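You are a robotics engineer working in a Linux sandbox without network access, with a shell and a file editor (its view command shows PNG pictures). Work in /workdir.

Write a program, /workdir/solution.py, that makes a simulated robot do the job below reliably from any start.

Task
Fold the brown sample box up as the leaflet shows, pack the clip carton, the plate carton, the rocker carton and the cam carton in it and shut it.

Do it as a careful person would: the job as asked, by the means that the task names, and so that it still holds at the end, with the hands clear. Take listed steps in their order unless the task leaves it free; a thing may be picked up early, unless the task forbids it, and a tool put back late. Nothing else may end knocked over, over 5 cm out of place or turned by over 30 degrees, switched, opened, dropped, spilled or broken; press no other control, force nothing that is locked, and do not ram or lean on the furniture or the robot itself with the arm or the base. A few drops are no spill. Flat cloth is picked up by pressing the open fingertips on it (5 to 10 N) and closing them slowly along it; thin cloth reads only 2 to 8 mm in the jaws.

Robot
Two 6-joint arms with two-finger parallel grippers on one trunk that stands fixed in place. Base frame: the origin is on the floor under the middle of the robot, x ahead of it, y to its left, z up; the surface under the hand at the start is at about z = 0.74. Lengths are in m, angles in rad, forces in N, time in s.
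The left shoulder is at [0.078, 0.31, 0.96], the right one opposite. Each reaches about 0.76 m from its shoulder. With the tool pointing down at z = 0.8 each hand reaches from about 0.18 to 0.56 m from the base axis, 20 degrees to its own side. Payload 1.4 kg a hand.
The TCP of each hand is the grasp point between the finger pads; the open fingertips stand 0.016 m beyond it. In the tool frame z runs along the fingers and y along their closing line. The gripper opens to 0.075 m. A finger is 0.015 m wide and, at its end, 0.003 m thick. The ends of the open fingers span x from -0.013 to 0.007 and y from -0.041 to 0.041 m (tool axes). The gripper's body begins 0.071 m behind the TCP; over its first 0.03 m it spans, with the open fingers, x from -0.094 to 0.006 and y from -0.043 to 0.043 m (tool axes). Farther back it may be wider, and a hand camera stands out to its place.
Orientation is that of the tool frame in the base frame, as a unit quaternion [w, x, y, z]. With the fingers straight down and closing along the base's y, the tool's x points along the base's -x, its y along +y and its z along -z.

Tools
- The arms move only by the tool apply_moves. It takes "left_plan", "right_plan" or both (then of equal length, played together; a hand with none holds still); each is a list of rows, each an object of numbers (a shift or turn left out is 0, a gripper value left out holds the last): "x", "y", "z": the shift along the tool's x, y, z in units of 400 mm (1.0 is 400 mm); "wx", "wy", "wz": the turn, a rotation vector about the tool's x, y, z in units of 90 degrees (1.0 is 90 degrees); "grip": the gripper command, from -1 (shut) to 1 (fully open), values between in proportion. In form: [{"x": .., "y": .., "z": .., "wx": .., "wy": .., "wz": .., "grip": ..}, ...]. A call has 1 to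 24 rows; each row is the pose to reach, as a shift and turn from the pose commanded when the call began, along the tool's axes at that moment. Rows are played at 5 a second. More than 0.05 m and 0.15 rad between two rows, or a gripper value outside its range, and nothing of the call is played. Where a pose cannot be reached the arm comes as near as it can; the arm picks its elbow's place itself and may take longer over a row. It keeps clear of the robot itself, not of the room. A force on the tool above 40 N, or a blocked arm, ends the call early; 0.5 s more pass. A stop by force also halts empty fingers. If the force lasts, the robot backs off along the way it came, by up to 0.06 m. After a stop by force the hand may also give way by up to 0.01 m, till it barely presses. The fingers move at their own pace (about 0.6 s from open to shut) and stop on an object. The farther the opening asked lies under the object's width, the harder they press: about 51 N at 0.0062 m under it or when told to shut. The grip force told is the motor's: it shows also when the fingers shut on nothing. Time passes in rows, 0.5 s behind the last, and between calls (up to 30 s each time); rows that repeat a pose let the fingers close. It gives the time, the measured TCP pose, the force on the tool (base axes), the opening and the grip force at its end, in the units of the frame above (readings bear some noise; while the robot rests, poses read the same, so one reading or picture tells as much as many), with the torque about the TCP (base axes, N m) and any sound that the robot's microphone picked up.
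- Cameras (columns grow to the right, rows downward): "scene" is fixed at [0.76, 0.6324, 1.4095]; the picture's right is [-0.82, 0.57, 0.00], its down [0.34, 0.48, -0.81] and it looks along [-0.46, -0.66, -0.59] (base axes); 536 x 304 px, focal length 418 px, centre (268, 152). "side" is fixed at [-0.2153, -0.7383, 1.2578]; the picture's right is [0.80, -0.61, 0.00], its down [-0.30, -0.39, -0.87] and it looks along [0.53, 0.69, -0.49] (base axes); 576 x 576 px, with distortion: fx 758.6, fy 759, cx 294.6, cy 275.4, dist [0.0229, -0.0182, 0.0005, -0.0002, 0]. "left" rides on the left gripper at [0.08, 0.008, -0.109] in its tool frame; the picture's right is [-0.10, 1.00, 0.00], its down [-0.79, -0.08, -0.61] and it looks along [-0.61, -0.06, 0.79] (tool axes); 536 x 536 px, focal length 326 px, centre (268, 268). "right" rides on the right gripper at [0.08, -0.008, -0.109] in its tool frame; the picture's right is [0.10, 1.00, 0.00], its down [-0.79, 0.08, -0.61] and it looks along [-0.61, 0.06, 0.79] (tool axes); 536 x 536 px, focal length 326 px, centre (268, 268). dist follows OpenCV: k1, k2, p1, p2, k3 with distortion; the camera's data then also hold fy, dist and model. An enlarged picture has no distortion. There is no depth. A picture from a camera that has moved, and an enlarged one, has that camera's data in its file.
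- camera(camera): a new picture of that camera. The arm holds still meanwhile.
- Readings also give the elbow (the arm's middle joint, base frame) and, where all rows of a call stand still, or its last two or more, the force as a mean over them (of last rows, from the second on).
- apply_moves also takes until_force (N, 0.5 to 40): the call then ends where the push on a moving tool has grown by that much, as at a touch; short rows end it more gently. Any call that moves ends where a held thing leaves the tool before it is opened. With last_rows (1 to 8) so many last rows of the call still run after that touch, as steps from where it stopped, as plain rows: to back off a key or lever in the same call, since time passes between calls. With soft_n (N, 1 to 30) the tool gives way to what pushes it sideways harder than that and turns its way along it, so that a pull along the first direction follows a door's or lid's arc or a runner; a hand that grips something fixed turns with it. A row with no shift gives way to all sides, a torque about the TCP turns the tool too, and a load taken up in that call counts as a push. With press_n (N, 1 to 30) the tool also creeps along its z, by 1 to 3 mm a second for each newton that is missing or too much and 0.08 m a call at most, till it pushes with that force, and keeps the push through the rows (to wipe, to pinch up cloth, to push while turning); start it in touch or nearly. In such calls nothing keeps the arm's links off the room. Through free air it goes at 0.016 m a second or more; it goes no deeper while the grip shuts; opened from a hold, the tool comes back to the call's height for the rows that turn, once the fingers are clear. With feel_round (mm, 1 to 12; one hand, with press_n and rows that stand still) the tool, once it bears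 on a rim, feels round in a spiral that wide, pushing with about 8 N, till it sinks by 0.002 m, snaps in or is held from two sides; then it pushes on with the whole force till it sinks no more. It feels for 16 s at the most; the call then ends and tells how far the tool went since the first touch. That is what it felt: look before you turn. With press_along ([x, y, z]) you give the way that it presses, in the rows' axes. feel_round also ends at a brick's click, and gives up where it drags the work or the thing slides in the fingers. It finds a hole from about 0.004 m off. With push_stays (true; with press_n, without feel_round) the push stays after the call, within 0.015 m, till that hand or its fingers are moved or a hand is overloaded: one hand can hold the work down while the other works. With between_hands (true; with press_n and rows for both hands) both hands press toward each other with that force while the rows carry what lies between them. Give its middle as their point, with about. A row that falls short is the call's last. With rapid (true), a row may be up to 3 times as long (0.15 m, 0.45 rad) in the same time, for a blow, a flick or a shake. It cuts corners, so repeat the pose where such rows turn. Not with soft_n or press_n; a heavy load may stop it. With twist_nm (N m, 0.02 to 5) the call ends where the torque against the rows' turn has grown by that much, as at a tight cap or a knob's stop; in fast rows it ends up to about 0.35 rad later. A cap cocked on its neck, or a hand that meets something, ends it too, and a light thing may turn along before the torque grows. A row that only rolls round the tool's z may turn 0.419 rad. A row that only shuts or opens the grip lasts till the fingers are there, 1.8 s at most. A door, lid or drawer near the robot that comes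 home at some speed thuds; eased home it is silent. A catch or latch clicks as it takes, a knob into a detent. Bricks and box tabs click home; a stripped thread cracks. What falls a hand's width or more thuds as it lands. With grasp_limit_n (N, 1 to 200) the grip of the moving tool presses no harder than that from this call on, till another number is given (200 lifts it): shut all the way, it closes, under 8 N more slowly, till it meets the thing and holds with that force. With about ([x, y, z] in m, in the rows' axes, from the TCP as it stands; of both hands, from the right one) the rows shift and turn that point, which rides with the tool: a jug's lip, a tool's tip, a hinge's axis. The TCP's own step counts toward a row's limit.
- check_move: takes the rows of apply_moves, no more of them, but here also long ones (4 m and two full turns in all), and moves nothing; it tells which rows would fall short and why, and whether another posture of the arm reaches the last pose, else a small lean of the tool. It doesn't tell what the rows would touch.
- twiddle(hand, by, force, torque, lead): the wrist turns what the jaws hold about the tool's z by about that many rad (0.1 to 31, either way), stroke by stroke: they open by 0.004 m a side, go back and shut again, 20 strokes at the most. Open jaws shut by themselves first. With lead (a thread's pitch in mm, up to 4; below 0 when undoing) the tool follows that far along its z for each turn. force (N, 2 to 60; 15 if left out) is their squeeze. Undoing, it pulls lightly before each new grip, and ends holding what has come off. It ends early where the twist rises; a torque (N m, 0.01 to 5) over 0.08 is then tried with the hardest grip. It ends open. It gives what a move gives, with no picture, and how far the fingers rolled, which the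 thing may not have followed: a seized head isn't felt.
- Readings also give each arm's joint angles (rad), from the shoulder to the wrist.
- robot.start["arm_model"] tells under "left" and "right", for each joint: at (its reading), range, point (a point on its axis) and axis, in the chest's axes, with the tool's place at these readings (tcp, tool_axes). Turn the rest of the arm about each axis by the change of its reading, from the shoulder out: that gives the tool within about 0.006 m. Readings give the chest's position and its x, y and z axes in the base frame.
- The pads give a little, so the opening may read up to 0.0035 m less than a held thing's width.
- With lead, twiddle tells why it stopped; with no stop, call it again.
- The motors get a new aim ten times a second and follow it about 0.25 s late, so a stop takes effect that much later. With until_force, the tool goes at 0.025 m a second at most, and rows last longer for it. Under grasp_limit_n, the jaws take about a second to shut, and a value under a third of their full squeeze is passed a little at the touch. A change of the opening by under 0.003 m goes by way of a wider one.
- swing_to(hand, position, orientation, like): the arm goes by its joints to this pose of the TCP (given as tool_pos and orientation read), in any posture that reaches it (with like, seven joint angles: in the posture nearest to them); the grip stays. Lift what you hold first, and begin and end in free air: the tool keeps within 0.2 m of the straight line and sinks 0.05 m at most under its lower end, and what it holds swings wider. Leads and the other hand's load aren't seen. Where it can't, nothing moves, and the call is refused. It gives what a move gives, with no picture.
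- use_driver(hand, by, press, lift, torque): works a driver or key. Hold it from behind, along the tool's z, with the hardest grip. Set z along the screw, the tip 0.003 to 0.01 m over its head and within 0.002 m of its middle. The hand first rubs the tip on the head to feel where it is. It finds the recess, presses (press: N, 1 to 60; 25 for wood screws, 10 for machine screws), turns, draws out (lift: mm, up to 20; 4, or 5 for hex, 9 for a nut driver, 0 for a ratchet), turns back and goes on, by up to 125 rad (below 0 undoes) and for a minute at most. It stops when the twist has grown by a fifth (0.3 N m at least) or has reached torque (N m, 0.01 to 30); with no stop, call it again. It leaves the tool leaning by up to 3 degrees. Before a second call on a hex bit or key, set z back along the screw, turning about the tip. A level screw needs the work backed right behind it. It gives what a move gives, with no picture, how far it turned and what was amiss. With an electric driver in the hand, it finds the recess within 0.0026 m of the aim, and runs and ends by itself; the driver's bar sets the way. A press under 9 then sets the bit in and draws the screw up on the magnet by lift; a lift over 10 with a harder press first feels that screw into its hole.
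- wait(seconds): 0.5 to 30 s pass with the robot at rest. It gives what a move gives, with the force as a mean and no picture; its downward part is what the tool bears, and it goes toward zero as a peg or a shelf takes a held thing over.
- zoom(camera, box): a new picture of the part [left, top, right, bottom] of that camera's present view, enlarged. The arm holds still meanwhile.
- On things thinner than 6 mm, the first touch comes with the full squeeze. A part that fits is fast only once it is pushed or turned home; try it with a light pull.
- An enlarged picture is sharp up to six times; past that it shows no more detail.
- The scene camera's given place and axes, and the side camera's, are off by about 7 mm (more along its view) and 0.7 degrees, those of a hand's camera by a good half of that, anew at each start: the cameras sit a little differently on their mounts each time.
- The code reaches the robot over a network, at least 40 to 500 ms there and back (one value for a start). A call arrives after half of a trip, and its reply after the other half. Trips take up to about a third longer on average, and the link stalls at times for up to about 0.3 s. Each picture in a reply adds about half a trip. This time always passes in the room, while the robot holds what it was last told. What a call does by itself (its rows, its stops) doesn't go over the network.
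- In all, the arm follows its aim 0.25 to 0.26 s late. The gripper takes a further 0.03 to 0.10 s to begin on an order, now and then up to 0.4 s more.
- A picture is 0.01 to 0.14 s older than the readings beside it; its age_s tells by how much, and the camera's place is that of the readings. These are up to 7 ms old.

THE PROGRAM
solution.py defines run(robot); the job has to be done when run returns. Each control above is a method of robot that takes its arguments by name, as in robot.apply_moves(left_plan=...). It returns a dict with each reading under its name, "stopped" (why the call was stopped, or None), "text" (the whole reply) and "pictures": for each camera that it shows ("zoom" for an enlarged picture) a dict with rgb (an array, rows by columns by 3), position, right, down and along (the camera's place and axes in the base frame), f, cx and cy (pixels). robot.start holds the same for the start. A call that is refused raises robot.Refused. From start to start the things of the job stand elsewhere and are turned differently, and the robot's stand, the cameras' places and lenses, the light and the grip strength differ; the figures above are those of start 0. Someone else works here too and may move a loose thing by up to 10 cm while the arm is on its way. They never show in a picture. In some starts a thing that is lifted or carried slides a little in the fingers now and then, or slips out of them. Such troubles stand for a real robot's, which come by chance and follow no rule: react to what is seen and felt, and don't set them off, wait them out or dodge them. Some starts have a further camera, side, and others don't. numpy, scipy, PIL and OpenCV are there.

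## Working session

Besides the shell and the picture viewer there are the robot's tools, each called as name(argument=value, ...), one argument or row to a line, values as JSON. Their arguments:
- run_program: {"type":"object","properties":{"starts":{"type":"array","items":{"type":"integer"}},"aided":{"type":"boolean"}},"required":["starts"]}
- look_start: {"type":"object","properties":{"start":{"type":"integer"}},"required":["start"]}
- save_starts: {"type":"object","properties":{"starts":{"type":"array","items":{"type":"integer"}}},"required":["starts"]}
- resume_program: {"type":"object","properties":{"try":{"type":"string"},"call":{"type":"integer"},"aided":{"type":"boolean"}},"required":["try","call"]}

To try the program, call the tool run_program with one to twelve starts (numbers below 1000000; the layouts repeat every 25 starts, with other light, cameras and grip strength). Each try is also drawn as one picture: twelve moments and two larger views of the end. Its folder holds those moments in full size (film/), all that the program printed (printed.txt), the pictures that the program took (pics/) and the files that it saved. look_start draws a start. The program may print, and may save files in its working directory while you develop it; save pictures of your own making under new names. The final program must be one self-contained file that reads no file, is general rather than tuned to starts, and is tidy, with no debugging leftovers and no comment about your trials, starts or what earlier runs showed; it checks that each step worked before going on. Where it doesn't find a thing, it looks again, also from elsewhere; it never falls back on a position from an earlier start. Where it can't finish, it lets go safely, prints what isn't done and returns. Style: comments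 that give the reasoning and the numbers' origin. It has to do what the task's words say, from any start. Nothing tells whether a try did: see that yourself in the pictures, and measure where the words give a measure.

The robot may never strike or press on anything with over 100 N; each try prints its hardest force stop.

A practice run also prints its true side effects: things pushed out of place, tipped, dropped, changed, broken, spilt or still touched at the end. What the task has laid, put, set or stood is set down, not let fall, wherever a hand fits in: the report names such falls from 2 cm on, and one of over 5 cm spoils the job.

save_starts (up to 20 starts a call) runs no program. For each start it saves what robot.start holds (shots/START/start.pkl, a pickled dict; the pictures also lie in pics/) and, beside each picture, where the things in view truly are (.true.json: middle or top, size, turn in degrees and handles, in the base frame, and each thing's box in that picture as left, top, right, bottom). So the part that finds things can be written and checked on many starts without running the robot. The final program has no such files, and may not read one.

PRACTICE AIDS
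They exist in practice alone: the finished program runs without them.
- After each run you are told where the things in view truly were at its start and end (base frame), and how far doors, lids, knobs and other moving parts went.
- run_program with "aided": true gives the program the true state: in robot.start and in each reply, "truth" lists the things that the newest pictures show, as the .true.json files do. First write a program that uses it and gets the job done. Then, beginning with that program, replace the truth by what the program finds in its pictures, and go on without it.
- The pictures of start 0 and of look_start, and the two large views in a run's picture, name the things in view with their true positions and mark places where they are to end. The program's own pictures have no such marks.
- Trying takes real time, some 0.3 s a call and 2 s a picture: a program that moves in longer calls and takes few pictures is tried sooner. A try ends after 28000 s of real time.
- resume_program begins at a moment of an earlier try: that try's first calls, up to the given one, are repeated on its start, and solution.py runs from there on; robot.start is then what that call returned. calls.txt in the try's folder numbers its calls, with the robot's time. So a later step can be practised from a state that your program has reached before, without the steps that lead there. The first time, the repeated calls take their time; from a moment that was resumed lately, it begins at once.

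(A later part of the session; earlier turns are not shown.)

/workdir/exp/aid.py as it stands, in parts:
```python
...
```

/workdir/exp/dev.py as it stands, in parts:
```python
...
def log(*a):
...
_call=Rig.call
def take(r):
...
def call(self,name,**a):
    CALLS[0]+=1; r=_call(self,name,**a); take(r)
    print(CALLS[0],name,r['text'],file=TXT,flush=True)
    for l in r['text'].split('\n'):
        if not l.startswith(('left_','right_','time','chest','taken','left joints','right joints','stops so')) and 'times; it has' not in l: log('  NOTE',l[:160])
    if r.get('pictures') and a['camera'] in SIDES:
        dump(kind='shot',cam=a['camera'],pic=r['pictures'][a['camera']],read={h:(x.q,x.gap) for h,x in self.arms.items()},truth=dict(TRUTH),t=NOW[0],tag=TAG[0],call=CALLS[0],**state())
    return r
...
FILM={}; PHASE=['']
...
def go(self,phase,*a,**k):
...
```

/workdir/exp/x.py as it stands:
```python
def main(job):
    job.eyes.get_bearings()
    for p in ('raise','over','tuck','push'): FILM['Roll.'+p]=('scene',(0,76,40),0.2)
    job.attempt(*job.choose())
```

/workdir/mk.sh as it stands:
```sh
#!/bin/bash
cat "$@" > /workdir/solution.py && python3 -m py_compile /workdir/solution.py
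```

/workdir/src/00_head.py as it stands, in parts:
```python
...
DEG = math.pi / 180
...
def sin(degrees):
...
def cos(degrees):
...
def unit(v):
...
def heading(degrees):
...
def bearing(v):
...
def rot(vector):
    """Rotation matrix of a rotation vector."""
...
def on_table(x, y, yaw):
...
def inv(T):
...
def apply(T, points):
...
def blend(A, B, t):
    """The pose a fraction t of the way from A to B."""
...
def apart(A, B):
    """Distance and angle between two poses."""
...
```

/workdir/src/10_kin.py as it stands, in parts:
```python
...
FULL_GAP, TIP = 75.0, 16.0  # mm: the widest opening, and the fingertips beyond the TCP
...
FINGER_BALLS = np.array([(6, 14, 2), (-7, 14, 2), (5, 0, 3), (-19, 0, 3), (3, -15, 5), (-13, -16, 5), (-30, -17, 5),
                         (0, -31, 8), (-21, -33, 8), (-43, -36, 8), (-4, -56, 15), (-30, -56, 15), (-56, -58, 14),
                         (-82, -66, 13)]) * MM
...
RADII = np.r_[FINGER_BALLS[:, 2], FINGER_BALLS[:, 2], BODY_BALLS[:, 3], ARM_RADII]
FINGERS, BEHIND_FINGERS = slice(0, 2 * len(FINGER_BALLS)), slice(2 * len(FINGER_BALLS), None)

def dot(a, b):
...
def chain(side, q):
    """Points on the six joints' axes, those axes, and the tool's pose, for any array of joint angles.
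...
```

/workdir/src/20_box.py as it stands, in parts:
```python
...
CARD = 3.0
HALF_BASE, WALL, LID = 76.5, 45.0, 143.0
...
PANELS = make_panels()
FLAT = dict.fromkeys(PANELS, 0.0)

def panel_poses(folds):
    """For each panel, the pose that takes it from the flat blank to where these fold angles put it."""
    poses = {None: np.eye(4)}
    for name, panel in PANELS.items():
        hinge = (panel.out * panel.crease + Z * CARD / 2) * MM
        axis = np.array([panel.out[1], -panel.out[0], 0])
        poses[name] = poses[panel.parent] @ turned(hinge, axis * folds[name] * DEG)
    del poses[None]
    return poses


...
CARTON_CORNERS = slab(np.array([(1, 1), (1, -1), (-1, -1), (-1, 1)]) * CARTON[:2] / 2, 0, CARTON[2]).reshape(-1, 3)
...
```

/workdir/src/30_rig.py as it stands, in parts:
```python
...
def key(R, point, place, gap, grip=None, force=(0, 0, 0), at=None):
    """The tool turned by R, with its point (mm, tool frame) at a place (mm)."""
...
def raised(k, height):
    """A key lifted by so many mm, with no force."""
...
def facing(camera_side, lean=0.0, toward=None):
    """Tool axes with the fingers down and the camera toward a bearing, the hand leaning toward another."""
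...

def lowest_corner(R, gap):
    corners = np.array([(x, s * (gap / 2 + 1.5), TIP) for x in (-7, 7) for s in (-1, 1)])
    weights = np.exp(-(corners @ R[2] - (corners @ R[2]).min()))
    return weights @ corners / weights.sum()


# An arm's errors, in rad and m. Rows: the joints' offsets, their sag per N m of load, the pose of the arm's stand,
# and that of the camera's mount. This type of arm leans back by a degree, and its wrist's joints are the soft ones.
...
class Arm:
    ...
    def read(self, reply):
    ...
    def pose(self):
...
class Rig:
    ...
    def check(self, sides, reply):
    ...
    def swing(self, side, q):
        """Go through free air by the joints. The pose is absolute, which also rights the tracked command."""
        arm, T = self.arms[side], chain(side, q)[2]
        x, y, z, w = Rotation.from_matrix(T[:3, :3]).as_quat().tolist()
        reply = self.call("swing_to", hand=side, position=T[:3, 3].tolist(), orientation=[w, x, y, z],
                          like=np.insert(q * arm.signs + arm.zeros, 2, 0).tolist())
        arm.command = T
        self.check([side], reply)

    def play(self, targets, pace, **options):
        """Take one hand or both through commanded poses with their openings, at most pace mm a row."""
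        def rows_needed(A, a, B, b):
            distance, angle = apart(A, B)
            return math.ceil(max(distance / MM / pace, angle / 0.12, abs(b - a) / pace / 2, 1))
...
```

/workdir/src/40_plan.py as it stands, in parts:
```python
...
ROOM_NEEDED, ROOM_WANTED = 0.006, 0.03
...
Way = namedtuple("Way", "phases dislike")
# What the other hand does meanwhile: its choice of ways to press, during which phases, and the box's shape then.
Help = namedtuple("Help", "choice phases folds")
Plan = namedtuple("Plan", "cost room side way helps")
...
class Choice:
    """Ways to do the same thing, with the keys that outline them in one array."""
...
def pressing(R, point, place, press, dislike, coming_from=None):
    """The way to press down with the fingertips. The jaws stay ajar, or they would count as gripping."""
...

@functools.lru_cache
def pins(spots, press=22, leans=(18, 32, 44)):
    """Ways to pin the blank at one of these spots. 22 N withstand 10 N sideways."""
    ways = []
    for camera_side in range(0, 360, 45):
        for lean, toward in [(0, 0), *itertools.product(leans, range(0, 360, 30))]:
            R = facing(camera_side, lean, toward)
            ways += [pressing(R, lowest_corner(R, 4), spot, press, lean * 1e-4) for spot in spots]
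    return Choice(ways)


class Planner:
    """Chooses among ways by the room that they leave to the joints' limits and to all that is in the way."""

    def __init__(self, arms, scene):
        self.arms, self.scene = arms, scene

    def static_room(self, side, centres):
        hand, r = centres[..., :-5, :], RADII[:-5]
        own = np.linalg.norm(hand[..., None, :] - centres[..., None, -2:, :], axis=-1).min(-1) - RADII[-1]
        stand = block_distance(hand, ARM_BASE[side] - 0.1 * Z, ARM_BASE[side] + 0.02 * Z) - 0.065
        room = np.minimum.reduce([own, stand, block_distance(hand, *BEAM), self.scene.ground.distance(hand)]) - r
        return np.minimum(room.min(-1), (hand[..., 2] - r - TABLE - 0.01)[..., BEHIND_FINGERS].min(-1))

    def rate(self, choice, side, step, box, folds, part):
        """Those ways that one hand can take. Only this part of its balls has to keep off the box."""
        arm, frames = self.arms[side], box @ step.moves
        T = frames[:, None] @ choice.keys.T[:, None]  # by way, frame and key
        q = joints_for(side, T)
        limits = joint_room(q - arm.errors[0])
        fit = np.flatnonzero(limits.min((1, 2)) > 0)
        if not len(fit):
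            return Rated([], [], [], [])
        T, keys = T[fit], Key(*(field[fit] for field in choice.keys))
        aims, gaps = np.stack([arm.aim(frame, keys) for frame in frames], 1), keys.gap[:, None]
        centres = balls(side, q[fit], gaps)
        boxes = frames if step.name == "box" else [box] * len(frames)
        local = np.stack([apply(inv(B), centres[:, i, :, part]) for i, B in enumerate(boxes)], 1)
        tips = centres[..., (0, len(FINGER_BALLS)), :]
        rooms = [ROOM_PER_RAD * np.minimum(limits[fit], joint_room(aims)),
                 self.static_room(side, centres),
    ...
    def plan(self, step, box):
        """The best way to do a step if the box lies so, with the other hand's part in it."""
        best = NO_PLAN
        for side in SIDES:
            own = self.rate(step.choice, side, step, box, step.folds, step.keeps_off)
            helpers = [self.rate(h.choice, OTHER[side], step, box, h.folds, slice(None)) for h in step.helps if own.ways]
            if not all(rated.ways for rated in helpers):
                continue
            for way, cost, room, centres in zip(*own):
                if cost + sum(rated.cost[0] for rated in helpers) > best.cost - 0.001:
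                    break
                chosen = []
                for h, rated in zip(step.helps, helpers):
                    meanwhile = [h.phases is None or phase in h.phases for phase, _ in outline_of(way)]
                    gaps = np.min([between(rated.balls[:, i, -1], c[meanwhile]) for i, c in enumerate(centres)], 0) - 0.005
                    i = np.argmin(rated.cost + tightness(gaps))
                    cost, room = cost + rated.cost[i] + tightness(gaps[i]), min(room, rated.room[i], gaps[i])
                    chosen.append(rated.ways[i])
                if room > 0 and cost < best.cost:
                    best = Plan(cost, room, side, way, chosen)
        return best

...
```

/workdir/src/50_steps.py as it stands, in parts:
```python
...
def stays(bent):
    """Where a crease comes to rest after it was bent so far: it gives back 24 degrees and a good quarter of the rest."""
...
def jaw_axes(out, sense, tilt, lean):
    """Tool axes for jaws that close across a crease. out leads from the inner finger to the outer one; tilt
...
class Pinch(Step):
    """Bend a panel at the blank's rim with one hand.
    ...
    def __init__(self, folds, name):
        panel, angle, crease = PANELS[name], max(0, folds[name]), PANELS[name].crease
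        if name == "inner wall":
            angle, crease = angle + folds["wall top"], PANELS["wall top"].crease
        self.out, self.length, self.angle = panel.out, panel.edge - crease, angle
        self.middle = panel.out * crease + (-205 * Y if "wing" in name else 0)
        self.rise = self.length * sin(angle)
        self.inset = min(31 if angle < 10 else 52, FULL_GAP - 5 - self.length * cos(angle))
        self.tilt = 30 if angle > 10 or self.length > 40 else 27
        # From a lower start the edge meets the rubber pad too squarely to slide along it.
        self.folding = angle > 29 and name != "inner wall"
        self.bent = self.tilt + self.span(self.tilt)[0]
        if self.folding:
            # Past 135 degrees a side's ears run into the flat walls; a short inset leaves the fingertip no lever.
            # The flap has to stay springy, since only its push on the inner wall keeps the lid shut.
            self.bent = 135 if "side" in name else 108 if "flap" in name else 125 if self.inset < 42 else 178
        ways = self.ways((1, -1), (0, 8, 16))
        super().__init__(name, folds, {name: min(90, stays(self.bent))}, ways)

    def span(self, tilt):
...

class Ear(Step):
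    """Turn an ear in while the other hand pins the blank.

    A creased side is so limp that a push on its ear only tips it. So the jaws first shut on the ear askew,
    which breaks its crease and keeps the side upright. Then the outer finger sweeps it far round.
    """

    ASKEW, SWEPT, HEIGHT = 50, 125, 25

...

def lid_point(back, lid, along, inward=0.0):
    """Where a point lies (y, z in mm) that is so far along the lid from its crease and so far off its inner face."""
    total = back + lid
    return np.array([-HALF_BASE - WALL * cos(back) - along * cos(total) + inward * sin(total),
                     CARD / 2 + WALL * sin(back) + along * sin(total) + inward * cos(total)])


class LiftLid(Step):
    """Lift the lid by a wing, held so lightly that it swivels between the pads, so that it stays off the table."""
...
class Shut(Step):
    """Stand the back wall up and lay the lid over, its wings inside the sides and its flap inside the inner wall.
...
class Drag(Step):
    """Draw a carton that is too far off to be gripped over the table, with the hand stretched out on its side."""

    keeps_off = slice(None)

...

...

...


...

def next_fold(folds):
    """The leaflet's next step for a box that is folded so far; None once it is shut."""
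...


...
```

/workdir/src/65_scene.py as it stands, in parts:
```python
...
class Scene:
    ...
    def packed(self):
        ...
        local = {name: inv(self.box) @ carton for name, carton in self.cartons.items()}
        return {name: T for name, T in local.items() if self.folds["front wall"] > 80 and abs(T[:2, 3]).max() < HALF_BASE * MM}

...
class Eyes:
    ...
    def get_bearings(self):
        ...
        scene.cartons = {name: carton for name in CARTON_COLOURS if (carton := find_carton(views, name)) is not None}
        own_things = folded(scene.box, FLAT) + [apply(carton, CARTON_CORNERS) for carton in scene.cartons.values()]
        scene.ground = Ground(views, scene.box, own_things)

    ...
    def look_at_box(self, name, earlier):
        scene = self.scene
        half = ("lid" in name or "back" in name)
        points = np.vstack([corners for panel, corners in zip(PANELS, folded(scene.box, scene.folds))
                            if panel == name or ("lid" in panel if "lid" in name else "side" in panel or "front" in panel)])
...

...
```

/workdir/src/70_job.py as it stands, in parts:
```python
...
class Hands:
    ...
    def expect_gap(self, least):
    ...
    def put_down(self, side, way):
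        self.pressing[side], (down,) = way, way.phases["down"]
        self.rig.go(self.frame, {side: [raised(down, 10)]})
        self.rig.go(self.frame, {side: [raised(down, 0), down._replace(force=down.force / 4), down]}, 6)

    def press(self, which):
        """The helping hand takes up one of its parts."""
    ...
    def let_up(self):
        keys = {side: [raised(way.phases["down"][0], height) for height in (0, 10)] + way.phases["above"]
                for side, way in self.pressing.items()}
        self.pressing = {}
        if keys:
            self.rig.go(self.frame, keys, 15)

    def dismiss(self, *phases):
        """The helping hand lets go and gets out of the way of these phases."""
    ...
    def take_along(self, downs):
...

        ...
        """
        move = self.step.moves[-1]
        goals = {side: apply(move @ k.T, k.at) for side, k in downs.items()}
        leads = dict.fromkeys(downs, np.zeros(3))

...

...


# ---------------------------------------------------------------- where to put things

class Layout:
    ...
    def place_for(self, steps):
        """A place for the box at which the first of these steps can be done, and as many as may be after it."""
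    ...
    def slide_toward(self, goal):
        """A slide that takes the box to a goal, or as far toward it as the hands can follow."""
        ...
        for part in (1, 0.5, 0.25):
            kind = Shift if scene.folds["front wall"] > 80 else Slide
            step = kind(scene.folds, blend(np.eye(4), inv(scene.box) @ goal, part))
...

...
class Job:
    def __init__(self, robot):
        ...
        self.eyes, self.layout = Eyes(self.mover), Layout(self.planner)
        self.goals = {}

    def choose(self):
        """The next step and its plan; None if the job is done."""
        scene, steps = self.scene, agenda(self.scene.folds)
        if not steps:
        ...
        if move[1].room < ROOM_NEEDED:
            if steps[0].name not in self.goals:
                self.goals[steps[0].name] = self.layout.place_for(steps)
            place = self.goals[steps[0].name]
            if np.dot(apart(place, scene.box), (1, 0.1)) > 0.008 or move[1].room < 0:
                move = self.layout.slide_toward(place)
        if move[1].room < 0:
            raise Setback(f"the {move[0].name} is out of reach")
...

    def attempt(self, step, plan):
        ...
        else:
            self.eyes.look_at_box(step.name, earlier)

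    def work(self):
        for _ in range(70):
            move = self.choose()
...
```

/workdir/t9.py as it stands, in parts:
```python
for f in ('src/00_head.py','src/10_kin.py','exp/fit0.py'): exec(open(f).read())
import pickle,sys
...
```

```bash
cd /workdir && for n in 031 032 033 034; do d=runs/${n}_start11; f=$d/log.txt; [ -f $f ] || f=$d/printed.txt; echo "== $n"; cat $f | sed 's/box \[[^]]*\] [-0-9]* [-0-9]*//; s/left /L/g; s/right /R/g' | tr -d "'" | cut -c1-190 | head -18; done
```

```text
== 031
  look [ 0.377 -0.136] -1 9 {inner wall: 20, wall top: 2, Lfront ear: 88, Rfront ear: 87, Lside: 81, Rside: 81, Lback ear: 84, Rback ear: 91}
369s Roll front wall room 15 Lcam -171 lean 38>115 | Rcam 178 lean 22>-150
   down: err [ 2. -1.  5.] gap 2/3 sq 0 F [-1.  1.  2.]  {}
   raise: err [-1. -6.  8.] gap 2/3 sq 0 F [-1.  2.  1.]  {inner wall: 34, wall top: 10, front wall: 74}
   over: err [ 1. -4.  9.] gap 42/42 sq 2 F [-3.  1.  3.]  {inner wall: 54, wall top: 16, Lfront ear: 94, front wall: 91, Rfront ear: 94}
   tuck: err [ 1. -0.  1.] gap 39/39 sq 1 F [-1.  0.  3.]  {inner wall: 91, Lfront ear: 92, Rfront ear: 92}
   close: err [ 1. -2.  8.] gap 33/32 sq 7 F [-3.  4.  6.]  {inner wall: 103, wall top: 13, Lfront ear: 90, Rfront ear: 90}
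   push: err [ 1. -6. 14.] gap 30/23 sq 12 F [-4.  5.  9.]  {inner wall: 108}
   shut: err [ 2. -6. 18.] gap 23/10 sq 29 F [-2.  3. 10.]  {inner wall: 118, wall top: 15, Lside: 84, Rside: 84}
   leave: err [-1.  1. -5.] gap 40/40 sq 0 F [ 0.  1. -1.]  {inner wall: 63, wall top: 4, Lfront ear: 88, front wall: 51, Rfront ear: 88, Lside: 81, Rside: 82}
  look [ 0.377 -0.136] -1 10 {}
== 032
  look [ 0.377 -0.136] -1 9 {inner wall: 20, wall top: 2, Lfront ear: 88, Rfront ear: 87, Lside: 81, Rside: 81, Lback ear: 84, Rback ear: 91}
369s Roll front wall room 14 Lcam -171 lean 38>115 | Rcam 178 lean 22>-150
   down: err [ 2. -1.  5.] gap 2/3 sq 0 F [-1.  1.  3.]  {}
   raise: err [-0. -7.  8.] gap 2/3 sq 0 F [-3.  2.  2.]  {inner wall: 34, wall top: 10, front wall: 74}
   back: err [-0. -2.  4.] gap 2/3 sq 0 F [ 1. -1.  0.]  {inner wall: 21, wall top: 3, front wall: 35}
   again: err [ 1. -1.  4.] gap 2/3 sq 0 F [-1.  4.  1.]  {wall top: 5, front wall: 82}
   bend0: err [ -2. -19.   8.] gap 2/3 sq 0 F [-1.  4.  2.]  {inner wall: 37, wall top: 12, Lfront ear: 103, front wall: 92, Rfront ear: 104}
   bend1: err [ -1. -17.   3.] gap 2/3 sq 0 F [1. 1. 6.]  {inner wall: 48, wall top: 26, Lfront ear: 107, Rfront ear: 108}
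   bend2: err [ -0. -10.   2.] gap 2/3 sq 0 F [-0. -1. 11.]  {inner wall: 57, wall top: 34, Lfront ear: 103, Rfront ear: 104}
   ease: err [  1. -11.   5.] gap 2/3 sq 0 F [ 1. -2.  1.]  {inner wall: 44, wall top: 25, Lfront ear: 88, front wall: 84, Rfront ear: 88}
   over: err [  0. -14.  25.] gap 41/42 sq 0 F [-3.  2.  8.]  {inner wall: 41, Lfront ear: 92, front wall: 90, Rfront ear: 92}
   tuck: err [  2. -16.  26.] gap 38/39 sq 0 F [-2.  1. 10.]  {inner wall: 48, wall top: 34, Lfront ear: 98, front wall: 92, Rfront ear: 98}
   close: err [  2. -17.  30.] gap 33/32 sq 0 F [-3. -0. 14.]  {inner wall: 52, wall top: 39}
   push: err [  2. -17.  32.] gap 23/23 sq 0 F [-5.  3. 18.]  {}
   shut: err [  2. -11.  32.] gap 0/10 sq 41 F [-3.  2. 21.]  {inner wall: 57, wall top: 42}
   leave: err [-3.  3. -8.] gap 40/40 sq 0 F [ 3. -2. -1.]  {inner wall: 31, wall top: 24, Lfront ear: 88, front wall: 53, Rfront ear: 88}
  look [ 0.378 -0.136] -1 10 {}
== 033
  look [ 0.377 -0.136] -1 9 {inner wall: 20, wall top: 2, Lfront ear: 88, Rfront ear: 87, Lside: 81, Rside: 81, Lback ear: 84, Rback ear: 91}
369s Roll front wall room 8 Lcam -171 lean 38>115 | Rcam 178 lean 22>-120
   down: err [ 2. -0.  4.] gap 2/3 sq 0 F [-0. -0.  2.]  {}
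   raise: err [-1. -4.  8.] gap 2/3 sq 0 F [-1.  3.  1.]  {inner wall: 34, wall top: 10, front wall: 73}
   over: err [ 1. -1.  5.] gap 50/50 sq 2 F [-0.  0.  4.]  {inner wall: 59, wall top: 16, Lfront ear: 92, front wall: 90, Rfront ear: 91}
   tuck: err [ 0.  3. -1.] gap 50/50 sq 1 F [-1.  2.  5.]  {inner wall: 97, wall top: 14}
   close: err [ 0. -2.  4.] gap 40/37 sq 8 F [-4.  5.  9.]  {inner wall: 106}
   push: err [-0. -4.  6.] gap 33/27 sq 23 F [-2.  4.  8.]  {inner wall: 112, wall top: 22, Lfront ear: 90, Lside: 84, Rside: 84}
   shut: err [-0. -2. 10.] gap 14/12 sq 33 F [-5.  8. 11.]  {inner wall: 125, wall top: 49, Lside: 87, Rside: 87}
   seat: err [-2. -1.  8.] gap 11/12 sq 40 F [-4.  5. 22.]  {inner wall: 121, wall top: 58}
   leave: err [ -2. -12. -29.] gap 41/40 sq 12 F [ 1. -3. -9.]  {inner wall: 101, wall top: 19, Lfront ear: 88, front wall: 79, Rfront ear: 88, back wall: 7}
  NOTE stopped (Rhand): the force on the tool passed its limit at 40 N (the readings are from after the stop); the commanded pose is now the measured one
SETBACK stopped (Rhand): the force on the tool passed its limit at 40 N (the readings are from after the stop); the commanded pose is now the measured one
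== 034
  look [ 0.377 -0.136] -1 9 {inner wall: 20, wall top: 2, Lfront ear: 88, Rfront ear: 87, Lside: 81, Rside: 81, Lback ear: 84, Rback ear: 91}
369s Roll front wall room 7 Lcam -163 lean 44>133 x-41 | Rcam -136 lean 22>-60 x4 Rcam 130 lean 0>-180 x58
   down: err [1. 0. 3.] gap 2/3 sq 0 F [0. 0. 3.]  {}
   raise: err [ 2. -7. 11.] gap 2/3 sq 0 F [-1.  2.  0.]  {inner wall: 34, wall top: 10, front wall: 74}
   over: err [ 1. -2.  5.] gap 50/50 sq 2 F [-0.  1.  4.]  {inner wall: 59, wall top: 16, Lfront ear: 92, front wall: 90, Rfront ear: 92}
   tuck: err [ 0.  4. -1.] gap 50/50 sq 1 F [-0.  2.  4.]  {inner wall: 98, Lfront ear: 90, Rfront ear: 90}
   close: err [ 1. -0.  5.] gap 37/37 sq 13 F [-3.  5. 10.]  {inner wall: 107}
   push: err [ 1. -2.  9.] gap 29/27 sq 22 F [-1.  1. 10.]  {inner wall: 112, wall top: 22, Lside: 84, Rside: 84}
   shut: err [ 0.  0. 11.] gap 12/12 sq 50 F [-1.  1. 12.]  {inner wall: 124, wall top: 54, Lside: 87, Rside: 87}
   held: err [1. 0. 4.] gap 9/10 sq 26 F [ 3. -3.  6.]  {inner wall: 121, wall top: 58}
  NOTE heard: click, click
   held: err [ 2. -0.  2.] gap 10/10 sq 10 F [ 0. -0.  4.]  {inner wall: 101, wall top: 80, Lside: 89, Rside: 89}
   open: err [-1.  1. -3.] gap 75/75 sq 0 F [ 0. -1.  0.]  {wall top: 78}
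   leave: err [-3. -4. -8.] gap 75/75 sq 0 F [ 2. -4. -1.]  {}
  look [ 0.377 -0.135] -1 10 {}
```

```bash
cd /workdir && python3 lg.py '055_start5' | cut -c1-200 | tail -12; python3 lg.py '055_start22' | cut -c1-170; grep -n -m3 -i refus runs/055_start5/calls.txt | cut -c1-400; sed -n 276,282p runs/055_start5/calls.txt | cut -c1-330
```

```text
#153 Pinch Lside r24 => 426,-85,-70 {Lside: 24}
#166 Pinch Lside r37 => 421,-75,-68 {Lside: 29}
#180 Pinch Lside r37 => 421,-75,-69 {Lside: 45}
#194 Pinch Lside r44 => 422,-75,-69 {Lside: 71}
#209 Ear Lback ear r24 => 423,-76,-68 {Lback ear: 61}
#233 Ear Lback ear r26 => 424,-78,-67 {Lback ear: 65}
#255 Ear Lback ear r29 => 424,-78,-67 {Lback ear: 88}
#277 Ear Rback ear r26 SETBACK approach swing_to was refused: it found no way there; nothing  => 424,-77,-67 {}
#292 Ear Rback ear r26 SETBACK approach swing_to was refused: it found no way there; nothing  => 425,-76,-67 {}
#308 Ear Rback ear r26 SETBACK approach swing_to was refused: it found no way there; nothing  => 425,-76,-67 {}
GAVE UP too many (Ear, Rback ear)
end 588s real 497s calls 324
===== runs/055_start22
box 258,-198,-37 {cl
#56 Carry clip l9 to 520,280,0 => 520,282,-2 {}
#69 Carry plate l21 to 580,340,0 => 581,340,-2 {}
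#80 Carry rocker l34 to 540,200,0 => 537,201,0 {}
#92 Slide box l26 to 400,30,-70 => 371,3,-68 {}
#114 Pinch Rside r14 => 371,-3,-68 {Rside: 20}
#128 Pinch Rside r18 => 374,-17,-69 {Rside: 30}
#143 Pinch Rside r34 => 375,-23,-69 {Rside: 64}
#158 Pinch Rside r50 => 376,-25,-69 {Rside: 73}
#172 Pinch Lside r20 => 376,-27,-69 {Lside: 14}
#185 Pinch Lside r18 => 374,-22,-68 {Lside: 23}
#198 Pinch Lside r17 => 370,-12,-67 {Lside: 32}
#213 Pinch Lside r25 => 369,-10,-67 {Lside: 60}
#229 Pinch Lside r30 => 370,-10,-67 {Lside: 70}
#245 Ear Lback ear r18 => 369,-10,-67 {Lback ear: 86}
#266 Carry to 260,-300,0 => 258,-302,1 {}
#279 Slide box l29 to 400,30,-30 => 396,32,-40 {}
#298 Slide box l31 to 400,30,-30 => 393,36,-35 {}
#316 Slide box l34 to 400,30,-30 => 395,33,-34 {}
#334 Slide box l31 to 400,30,-30 => 396,33,-31 {}
#352 Ear Rback ear r9 => 396,33,-31 {Rback ear: 10}
#373 Ear Rback ear r8 => 396,33,-31 {Rback ear: 52}
#394 Ear Rback ear r32 => 396,33,-31 {Rback ear: 60}
GAVE UP too many (Ear, Rback ear)
end 713s real 639s calls 415
276 509.7 s swing_to
277 510.0 s camera
278 512.1 s swing_to
279 512.5 s camera
280 514.2 s apply_moves
281 519.8 s apply_moves
282 521.0 s apply_moves
```

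```bash
cd /workdir && cp -r src old/src_v2 && python3 - <<'E'
import re
s=open('src/50_steps.py').read()
a=s.index('class Ear(Step):'); b=s.index('def lid_point')
new='''@functools.lru_cache
def holds(ear):
    """Ways to grip an ear's side at its other end and to press it on the table."""
    away, across, ways = -PANELS[ear].out, PANELS[PANELS[ear].parent].out, []
    for sense, lean in itertools.product((1, -1), (-15, 0, 15, 28, 40)):
        R = rot(np.cross(Z, across) * Ear.SIDE_LEAN * DEG) @ facing(bearing(sense * away), lean, bearing(away))
        fingers = (finger_points(R, 3, 22) - (0, 0, TIP)) @ R.T
        place = (64 - (fingers @ away).max()) * away + (HALF_BASE + 2.5) * across + 25 * Z
        wide, shut = (key(R, (0, 0, TIP), place, *jaws) for jaws in ((40,), (3, 0, -8 * Z)))
        ways.append(Way({"above": [raised(wide, 60)], "down": [shut]}, abs(lean) * 1e-4))
    return Choice(ways)


class Ear(Step):
    """Sweep an ear round with the shut fingers. The other hand holds the side, which is limp and would only tip."""

    SIDE_LEAN = 6  # degrees outward, which keeps the ear's lower edge off the blank
    HEIGHT = 18  # of the fingertips

    def __init__(self, folds, name):
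        panel = PANELS[name]
        self.along, self.across = panel.out, PANELS[panel.parent].out
        self.corner = (HALF_BASE + 3) * self.across + panel.crease * self.along
        self.radius, self.first = panel.edge - panel.crease - 18, min(folds[name], 80) - 22
        # A back ear has to rest quite square, or the back wall jams under it; for that it is laid flat on its side.
        # A front ear that rests beyond square would be in the inner wall's way.
        self.last = 176 if "back" in name else 160
        ways = self.ways(range(0, 360, 45), [(0, 0), *itertools.product((20, 35), range(0, 360, 45))])
        super().__init__(name, folds, {name: 90 if "back" in name else 83}, ways, [Help(holds(name), None, folds, BEHIND_FINGERS)])

    def ray(self, angle):
        return self.along * cos(angle) - self.across * sin(angle)

    def way(self, camera_side, leaning):
        R = facing(camera_side, *leaning)
        tip, points = lowest_corner(R, 4), finger_points(R, 4, WALL + 3 - self.HEIGHT)

        def at(angle, push=0):
            ahead = self.ray(angle + 90)
            touch = foremost(points, ahead @ R)
            place = self.corner + self.radius * self.ray(angle) - CARD / 2 * ahead + (self.HEIGHT + (touch - tip) @ R[2]) * Z
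            return key(R, touch, place, 4, force=push * ahead)

        return Way({
            "above": [raised(at(self.first), 60)],
            "down": [at(self.first)],
            "sweep": [at(angle, 1.5) for angle in np.linspace(self.first + 22, self.last, 11)] + [at(self.last, 2.5)] * 4,
            "leave": [at(145), at(115), raised(at(100), 60)],
        }, leaning[0] * 2e-4 + abs(heading(camera_side) @ self.across) * 0.003)

    def run(self, hands):
        hands.go("down", 15)
        hands.go("sweep", 6)
        hands.go("leave", 15)


class Roll(Step):
    """Raise the front wall, roll the inner wall over the ears and press it home, while the other hand pins the base.

    The shut fingers get under the inner wall's lifted edge and take it up. Then the jaws open, the
    inner tip pushing the inner wall down while the outer one backs the front wall, and shut on both.
    """

    REACH = 36  # mm from the inner wall's crease to the fingertip; with less, the wall top would bend instead

    def __init__(self, folds):
        self.wall, self.bent = folds["front wall"], folds["wall top"] + folds["inner wall"]
        ways = self.ways((1, -1), (5, 15, 28), (-35, -25), (-40, 0, 40))
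        result = {name: 90 for name in PANELS if "front" in name or "side" in name or name in ("wall top", "inner wall")}
        # The fingertips' long side lies across the wall's top, so that they can't miss it.
        styles = itertools.product((-130, -110, -90, -70, -50, 50, 70, 90, 110, 130), range(-45, 46, 15), (-60, 60))
        seats = [pressing(facing(camera_side, lean, 0), (0, 0, TIP), (x, HALF_BASE - 5, WALL + 4), 30, abs(lean) * 2e-4)
                 for camera_side, lean, x in styles]
        helps = [Help(pins(((0, -30, CARD), (0, -15, CARD))), None, folds), Help(Choice(seats), ["held"], FLAT)]
        super().__init__("front wall", folds, result, ways, helps)

    def way(self, sense, lean, under, x):
        def at(ahead, height, tilt, gap=3, force=(0, 0), grip=None):
            return key(jaw_axes(Y, sense, tilt, lean), (7, -sense * gap / 2, TIP), (x, HALF_BASE + ahead, height),
                       gap, grip, (0, *force))

        def beneath(wall, bent, reach=self.REACH):
            """Where the fingertip is when its back bears the inner wall; wall and wall top measure 52 mm."""
            ahead, height, _ = 52 * heading(wall) + reach * heading(wall + bent) + 3 * heading(wall + bent - 90)
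            return ahead, max(height + CARD / 2, 4)

        def rising(wall, bent, gap, push=2.5):
            """The inner wall gives by 18 degrees under the push that raises the front wall."""
            ahead, height = beneath(wall, max(bent, self.bent + min(18, wall - self.wall)))
            return at(ahead, height, under, gap, push * unit((-height, ahead)))

        def rolled(angle, press, short=0):
            """The inner tip on the inner wall, which points so far below the level; the outer tip stays put."""
            ahead, height = -4 - self.REACH * cos(angle) - 4 * sin(angle), 54 - (self.REACH + 4) * sin(angle)
            gap = math.hypot(2 - ahead, height - 20)
            return at(ahead, height, math.atan2(20 - height, max(2 - ahead, 25)) / DEG, gap, (0, -press), gap - short)

        start, outside = beneath(self.wall - 12, self.bent), beneath(self.wall, self.bent, WALL)[0] + 14
        outside = max(outside, start[0])
        return Way({
            "above": [at(outside, start[1] + 65, under)],
            "down": [at(outside, start[1], under)],
            # The jaws open wide early, so that the outer tip comes at the front wall from outside and not from above.
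            "raise": [at(*start, under)] + [rising(wall, 0, np.interp(wall, (25, 65), (3, FULL_GAP)))
                                            for wall in np.linspace(self.wall, 82, 10)],
            "over": [rising(87, 58, FULL_GAP, 3), rising(87, 76, 62, 3), at(-34, 58, under, 50, (0, -4))],
            "tuck": [at(-38, 42, -30, 50, (0, -5))] * 2,
            "close": [rolled(30, 6), rolled(40, 7)],
            "push": [rolled(50, 8, 3), rolled(60, 8, 4), rolled(60, 8, 4)],
            "shut": [rolled(75, 8, 6), rolled(90, 8, 10), rolled(90, 8, 12), rolled(90, 8, 12)],
            "held": [at(-8.5, 22, 3, 10, (0, -4), 0)] * 2,
            "open": [at(-40, 22, 0, FULL_GAP)],
            "leave": [at(-40, 50, 0, FULL_GAP), at(-20, 100, 0, FULL_GAP)],
        }, abs(lean - 15) * 2e-4 + (under + 35) * 3e-4)

    def run(self, hands):
        hands.go("down")
        hands.go("raise", 10)
        hands.go("over", 8)
        hands.go("tuck", 5)
        hands.go("close", 4, grasp_limit_n=10)
        hands.go("push", 4, grasp_limit_n=25)
        hands.go("shut", 4, grasp_limit_n=200)
        hands.expect_gap(6)
        hands.go("held", 4, grasp_limit_n=25)
        hands.press(1)
        hands.go("held", 4, grasp_limit_n=8)
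        hands.dismiss("open", "leave")
        hands.go("open", 6)
        hands.go("leave")


'''
s=s[:a]+new+s[b:]
s=s.replace('''            # Past 135 degrees a side's ears run into the flat walls; a short inset leaves the fingertip no lever.
            # The flap has to stay springy, since only its push on the inner wall keeps the lid shut.
            self.bent = 135 if "side" in name else 108 if "flap" in name else 125 if self.inset < 42 else 178
        ways = self.ways((1, -1), (0, 8, 16))
        super().__init__(name, folds, {name: min(90, stays(self.bent))}, ways)
''','''            # A short inset leaves the fingertip no lever. At 135 degrees a side's ears run into the blank.
            # The flap has to stay springy, since only its push on the inner wall keeps the lid shut.
            self.bent = 108 if "flap" in name else 125 if self.inset < 42 else 152 if "side" in name else 178
        ways = self.ways((1, -1), (0, 8, 16))
        super().__init__(name, folds, {name: min(stays(135) if "side" in name else 90, stays(self.bent))}, ways)
''')
a=s.index('def next_fold')
s=s[:a]+'''def next_fold(folds, slack):
    """The leaflet's next step for a box that is folded so far; None once it is shut.

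    slack tells for each panel how many degrees it may stay short, since it has not got further in earlier tries.
    """
    def short(wanted):
        return next((name for name, angle in wanted.items() if folds[name] < angle - slack[name]), None)

    if folds["back wall"] < 12:
        if max(folds[name] for name in PANELS if "ear" in name) < 25 and (name := short({"right side": 77, "left side": 77})):
            return Pinch(folds, name)
        if name := short({"left back ear": 85, "right back ear": 85}):
            return Ear(folds, name)
    if folds["front wall"] < 15:
        if name := short({"left front ear": 74, "right front ear": 74}):
            return Ear(folds, name)
        if folds["front wall"] + folds["wall top"] + folds["inner wall"] < 18:
            return Pinch(folds, "inner wall")
    if not is_locked(folds):
        return Roll(folds)
    if folds["back wall"] < 12:
        name = short({"right lid wing": 83, "left lid wing": 83, "lid flap": 48})
        return Pinch(folds, name) if name else LiftLid(folds)
    return Shut(folds) if folds["back wall"] + folds["lid"] < 175 else None


def agenda(folds, slack):
    """All the steps that are left, if each goes as planned."""
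    step = next_fold(folds, slack)
    return [step] + agenda({**folds, **step.result}, slack) if step else []
'''
s=s.replace("keeps_off = slice(None)","keeps_off = ALL_BALLS")
open('src/50_steps.py','w').write(s)

s=open('src/10_kin.py').read()
s=s.replace("FINGERS, BEHIND_FINGERS = slice(0, 2 * len(FINGER_BALLS)), slice(2 * len(FINGER_BALLS), None)","FINGERS, BEHIND_FINGERS, ALL_BALLS = slice(0, 2 * len(FINGER_BALLS)), slice(2 * len(FINGER_BALLS), None), slice(None)")
open('src/10_kin.py','w').write(s)
s=open('src/20_box.py').read()
s=s.replace('''def panel_poses(folds):''','''def is_locked(folds):
    return folds["front wall"] > 80 and folds["wall top"] + folds["inner wall"] > 160


def panel_poses(folds):''')
open('src/20_box.py','w').write(s)
s=open('src/30_rig.py').read()
a=s.index('def lowest_corner'); b=s.index("# An arm's errors")
s=s[:a]+'''def foremost(points, direction):
    """The point that lies farthest in a direction, or the mean of those within a millimetre or so of it."""
    weights = np.exp(points @ direction - (points @ direction).max())
    return weights @ points / weights.sum()


def lowest_corner(R, gap):
    return foremost(np.array([(x, s * (gap / 2 + 1.5), TIP) for x in (-7, 7) for s in (-1, 1)]), -R[2])


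def finger_points(R, gap, height):
    """Points along the fingers' outer edges (mm, tool frame), up to so far above their lowest one."""
    back = np.arange(0, 60, 2)
    points = np.vstack([np.c_[x, s * (gap / 2 + 2 + 0.2 * back), TIP - back] for x in (7 + 0 * back, -8 - 0.78 * back) for s in (-1, 1)])
    return points[points @ R[2] < (points @ R[2]).min() + height]


'''+s[b:]
s=s.replace('''        reply = self.call("swing_to", hand=side, position=T[:3, 3].tolist(), orientation=[w, x, y, z],
                          like=np.insert(q * arm.signs + arm.zeros, 2, 0).tolist())
        arm.command = T
        self.check([side], reply)
''','''        try:
            reply = self.call("swing_to", hand=side, position=T[:3, 3].tolist(), orientation=[w, x, y, z],
                              like=np.insert(q * arm.signs + arm.zeros, 2, 0).tolist())
        except Setback:
            self.play({side: [(T, arm.grip) for T in chain(side, np.linspace(arm.q, q, 12)[1:])[2]]}, 30)
        else:
            arm.command = T
            self.check([side], reply)
''')
open('src/30_rig.py','w').write(s)

s=open('src/40_plan.py').read()
s=s.replace('''# What the other hand does meanwhile: its choice of ways to press, during which phases, and the box's shape then.
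Help = namedtuple("Help", "choice phases folds")''','''# What the other hand does meanwhile: its choice of ways to press, during which phases, the box's shape then,
# and the balls that must not meet the box.
Help = namedtuple("Help", "choice phases folds keeps_off", defaults=[ALL_BALLS])''')
s=s.replace("h.folds, slice(None))","h.folds, h.keeps_off)")
open('src/40_plan.py','w').write(s)

s=open('src/65_scene.py').read()
s=s.replace('self.folds["front wall"] > 80','is_locked(self.folds)')
s=s.replace('''        half = ("lid" in name or "back" in name)\n''','')
s=s.replace("[apply(carton, CARTON_CORNERS) for carton in scene.cartons.values()]","[apply(carton, 1.4 * CARTON_CORNERS) for carton in scene.cartons.values()]")
open('src/65_scene.py','w').write(s)

s=open('src/70_job.py').read()
s=s.replace('''        self.pressing[side], (down,) = way, way.phases["down"]
        self.rig.go(self.frame, {side: [raised(down, 10)]})
''','''        self.pressing[side], (above,), (down,) = way, *way.phases.values()
        if down.grip < above.grip:
            self.rig.go(self.frame, {side: [above._replace(T=down.T)]}, 15)
            self.rig.go(self.frame, {side: [raised(down, 0)] * 3}, 6, grasp_limit_n=30)
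        else:
            self.rig.go(self.frame, {side: [raised(down, 10)]})
''')
s=s.replace('''        keys = {side: [raised(way.phases["down"][0], height) for height in (0, 10)] + way.phases["above"]
                for side, way in self.pressing.items()}
        self.pressing = {}
        if keys:
            self.rig.go(self.frame, keys, 15)
''','''        keys = {side: [raised(down, 0), *[above._replace(T=down.T)] * 4, above]
                for side, way in self.pressing.items() for (above,), (down,) in [way.phases.values()]}
        self.pressing = {}
        if keys:
            self.rig.go(self.frame, keys, 15)
''')
a=s.index('        move = self.step.moves[-1]\n        goals'); b=s.index('# ---------------------------------------------------------------- where to put')
s=s[:a]+'''        def reached(side):
            return apply(inv(self.frame) @ self.rig.arms[side].pose, downs[side].at)

        def along(side, part):
            k = downs[side]
            pull = -self.FRICTION * k.force[2] * unit(goals[side] - starts[side])
            return k._replace(T=pose(p=leads[side]) @ blend(np.eye(4), move, part) @ k.T, force=k.force + pull)

        move, starts = self.step.moves[-1], {side: reached(side) for side in downs}
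        goals, leads = {side: apply(move, start) for side, start in starts.items()}, dict.fromkeys(downs, np.zeros(3))
        for parts in (np.linspace(0, 1, 5), [1], [1], [1]):
            self.rig.go(self.frame, {side: [along(side, part) for part in parts] for side in downs}, 8)
            missing = {side: (goals[side] - reached(side)) * (1, 1, 0) for side in downs}
            if not 0.003 < max(map(np.linalg.norm, missing.values())) < 0.05:
                break
            leads = {side: leads[side] + missing[side] for side in downs}
        self.frame = self.frame @ pose(p=-np.mean(list(missing.values()), 0)) @ move
        self.rig.go(self.frame, {side: [k] for side, k in downs.items()}, 10)


'''+s[b:]
s=s.replace('scene.folds["front wall"] > 80','is_locked(scene.folds)')
s=s.replace('''        self.goals = {}
''','''        self.place, self.slack = on_table(0.4, 0, 0), dict(FLAT)
''')
s=s.replace('agenda(self.scene.folds)','agenda(self.scene.folds, self.slack)')
s=s.replace('''            if steps[0].name not in self.goals:
                self.goals[steps[0].name] = self.layout.place_for(steps)
            place = self.goals[steps[0].name]
            if np.dot(apart(place, scene.box), (1, 0.1)) > 0.008 or move[1].room < 0:
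                move = self.layout.slide_toward(place)
''','''            if self.place is None or self.planner.plan(steps[0], self.place).room < ROOM_NEEDED:
                self.place = self.layout.place_for(steps)
            if np.dot(apart(self.place, scene.box), (1, 0.1)) > 0.008 or move[1].room < 0:
                move = self.layout.slide_toward(self.place)
''').replace("self.place, self.slack = on_table(0.4, 0, 0), dict(FLAT)","self.place, self.slack = None, dict(FLAT)")
s=s.replace('''            self.eyes.look_at_box(step.name, earlier)
''','''            self.eyes.look_at_box(step.name, earlier)
        if step.result.get(step.name, 0) > 80:
            self.slack[step.name] = min(self.slack[step.name] + 1.5, 9)
''')
open('src/70_job.py','w').write(s)

s=open('exp/dev.py').read()
s=s.replace("    CALLS[0]+=1; r=_call(self,name,**a); take(r)","""    try: r=_call(self,name,**a)
    except Setback as e: log('  REFUSED',e,a.get('hand'),*[x.q.round(2) for x in self.arms.values()],np.round(a.get('like',0),2)); raise
    CALLS[0]+=1; take(r)""")
open('exp/dev.py','w').write(s)
E
(python3 t23.py 22 6 5 4 > /tmp/a.txt 2>&1 &) ; python3 t23.py 9 12 16 21; sleep 5; cat /tmp/a.txt
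```

```text
## 054_start9 [  0.52  -0.03 -51.92] rs:r25 rs:r25 rs:r24 rs:r13 Slide(0.40 -0.00 -20):l33[42s] ls:r48 ls:r56 ls:r20 ls:l37 lbe:r16 rbe:r27 lfe:l34 rfe:l23 clip(0.52 -0.08):l27 iw:l24 iw:l28 Slide(0.40 -0.06 -20):l38[12s] Roll:l9 Shift(0.42 -0.03 -20):r28[10s] rlw:r23 rlw:r29 rlw:r35 llw:r17 llw:r23 llw:r25 lf:r33 lf:r37 lf:r37 Shift(0.38 -0.06 -10):l65[7s] LiftLid:r21 clipIN:r39 rockIN:l24 platIN:l13 cam IN:l16 Shut:r18 total 86s
## 054_start12 [ 0.26  0.24 -0.57] plat(0.24 -0.20):l10[56s] Slide(0.38 0.15 0):l40 rs:l25 rs:l29 rs:l33 rs:l50 ls:l21 ls:l25 ls:l25 ls:l41 lbe:r28 rbe:r27 lfe:l28 rfe:l29 iw:l56 iw:l55 Slide(0.42 0.09 0):l39[50s] Roll:l9 rlw:r52 rlw:r33 rlw:r26 llw:r8 llw:r8 llw:r15 lf:r32 lf:r31 lf:r31 Shift(0.40 0.06 20):l44[11s] LiftLid:r22 clipIN:l13 cam IN:l33 rockIN:l22 plat(0.26 0.00):r17 platIN:l23 Shut:r23 total 135s
## 054_start16 [  0.31  -0.09 -59.99] Slide(0.34 -0.06 -50):l30[11s] rs:r21 rs:r24 rs:r28 rs:r41 ls:r20 ls:r23 ls:r25 ls:r34 plat(0.58 0.34):l19[38s] cam (0.30 -0.30):r9 Slide(0.38 0.06 -30):l31 lbe:r16 rbe:r21 lfe:l34 rfe:l20 iw:l46 iw:l46 cam (0.60 0.16):l10[19s] Slide(0.38 -0.09 -40):l27 Roll:l14 Shift(0.48 0.06 -40):l54[7s] rlw:r33 rlw:r40 rlw:r46 llw:r6 llw:r10 llw:r18 lf:r34 lf:r39 lf:r40 Shift(0.36 -0.00 -40):l54[8s] LiftLid:r16 Shift(0.36 0.03 10):r31[3s] cam IN:l20 clipIN:l24 platIN:l14 Dragrock(0.54 -0.04):l34[5s] rock(0.24 -0.02):l7 rockIN:l19 Shut:r15 total 110s
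## 054_start21 [ 0.39 -0.22 15.55] Slide(0.42 -0.18 10):l43[39s] rs:r14 rs:r16 rs:r20 rs:r21 ls:r52 ls:r54 ls:r46 ls:r50 lbe:r21 rbe:r27 lfe:l29 rfe:l30 iw:r56 iw:r55 Slide(0.40 -0.18 -0):l25[35s] Roll:l9 Shift(0.42 -0.15 -0):r34[18s] rlw:r22 rlw:r26 rlw:r33 llw:r45 llw:r52 llw:r49 lf:r57 lf:r52 lf:r49 LiftLid:r33 cam IN:l43 platIN:r57 clipIN:r24 Dragrock(0.50 0.02):r35[4s] rockIN:r51 Shut:r25 total 111s
## 053_start22 [  0.26  -0.2  -36.51] rock(0.50 0.24):l26[7s] cam (0.44 0.18):l29 Slide(0.36 -0.06 -40):l27 rs:r21 rs:r27 rs:r30 rs:r46 ls:r11 ls:r14 ls:r18 ls:r26 plat(0.56 0.30):l33[32s] cam (0.56 0.16):l29 Slide(0.38 0.03 -20):l29 lbe:r24 rbe:r18 lfe:l28 rfe:l24 iw:l32 iw:l31 Slide(0.36 -0.03 -30):l28[14s] Roll:l14 Shift(0.42 0.09 -20):l52[7s] rlw:r17 rlw:r23 rlw:r30 llw:r10 llw:r16 llw:r23 lf:r31 lf:r33 lf:r35 Shift(0.34 0.03 -20):l48[9s] LiftLid:r15 Shift(0.36 -0.00 0):r30 clipIN:r11 cam IN:l28 rockIN:l28 platIN:l20 Shut:r15 total 89s
## 054_start6 [ 0.47 -0.23 -4.1 ] rs:r15 rs:r14 rs:r11 plat(0.34 0.28):l27[65s] cam (0.34 0.14):r14 Slide(0.40 -0.15 10):l30 rs:r24 ls:r55 ls:r54 ls:r46 ls:r50 lbe:r35 rbe:r27 lfe:l34 rfe:l30 iw:r56 iw:r55 Slide(0.42 -0.12 10):l30[41s] Roll:l9 rlw:r42 rlw:r23 rlw:r17 llw:r34 llw:r44 llw:r49 lf:r57 lf:r52 lf:r49 LiftLid:r25 rockIN:l26 cam IN:r17 clipIN:l27 platIN:l13 Shut:r25 total 124s
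## 054_start5 [  0.43  -0.08 -69.56] rs:r12 rs:r13 rs:r14 rs:r33 ls:r33 ls:r37 ls:r37 ls:r50 plat(0.50 -0.22):r10[51s] Slide(0.36 -0.06 -20):l30 lbe:r16 rbe:r17 lfe:l34 rfe:l20 Slide(0.40 -0.12 -20):l40[12s] iw:r43 iw:r30 Roll:l9 Shift(0.40 -0.09 -10):r53[5s] rlw:r21 rlw:r27 rlw:r34 Shift(0.38 -0.06 -10):r51[6s] llw:r25 llw:r31 llw:r37 lf:r33 lf:r37 lf:r37 LiftLid:r21 platIN:r24 clipIN:l13 cam IN:l47 Dragrock(0.60 0.18):l42[3s] rockIN:l8 Shut:r18 total 93s
```

```bash
cd /workdir && python3 - <<'E'
s=open('src/50_steps.py').read()
s=s.replace("(5, 15, 28), (-35, -25), (-40, 0, 40))","(5, 15, 28), (-35, -25), (48, 20, -35))").replace("range(-45, 46, 15), (-60, 60))","range(-45, 46, 15), (-62, 62))")
s=s.replace('''    def way(self, sense, lean, under, x):
        def at(ahead, height, tilt, gap=3, force=(0, 0), grip=None):
            return key(jaw_axes(Y, sense, tilt, lean), (7, -sense * gap / 2, TIP), (x, HALF_BASE + ahead, height),
''','''    def way(self, sense, lean, under, aside):
        def at(ahead, height, tilt, gap=3, force=(0, 0), grip=None):
            return key(jaw_axes(Y, sense, tilt, lean), (7, -sense * gap / 2, TIP), (-sense * aside, HALF_BASE + ahead, height),
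''')
open('src/50_steps.py','w').write(s)
open('exp/x.py','w').write('''for p in 'Ear.sweep Roll.raise Roll.over Roll.tuck Roll.shut Pinch.fold LiftLid.lift Shut.raise Shut.over Shut.wings Shut.flap Shut.home Shut.leave'.split(): FILM[p]=('scene',(0,0,40),0.3)
''')
E
./mk.sh src/*.py exp/dev.py exp/aid.py exp/x.py
```

```text
(no output)
```

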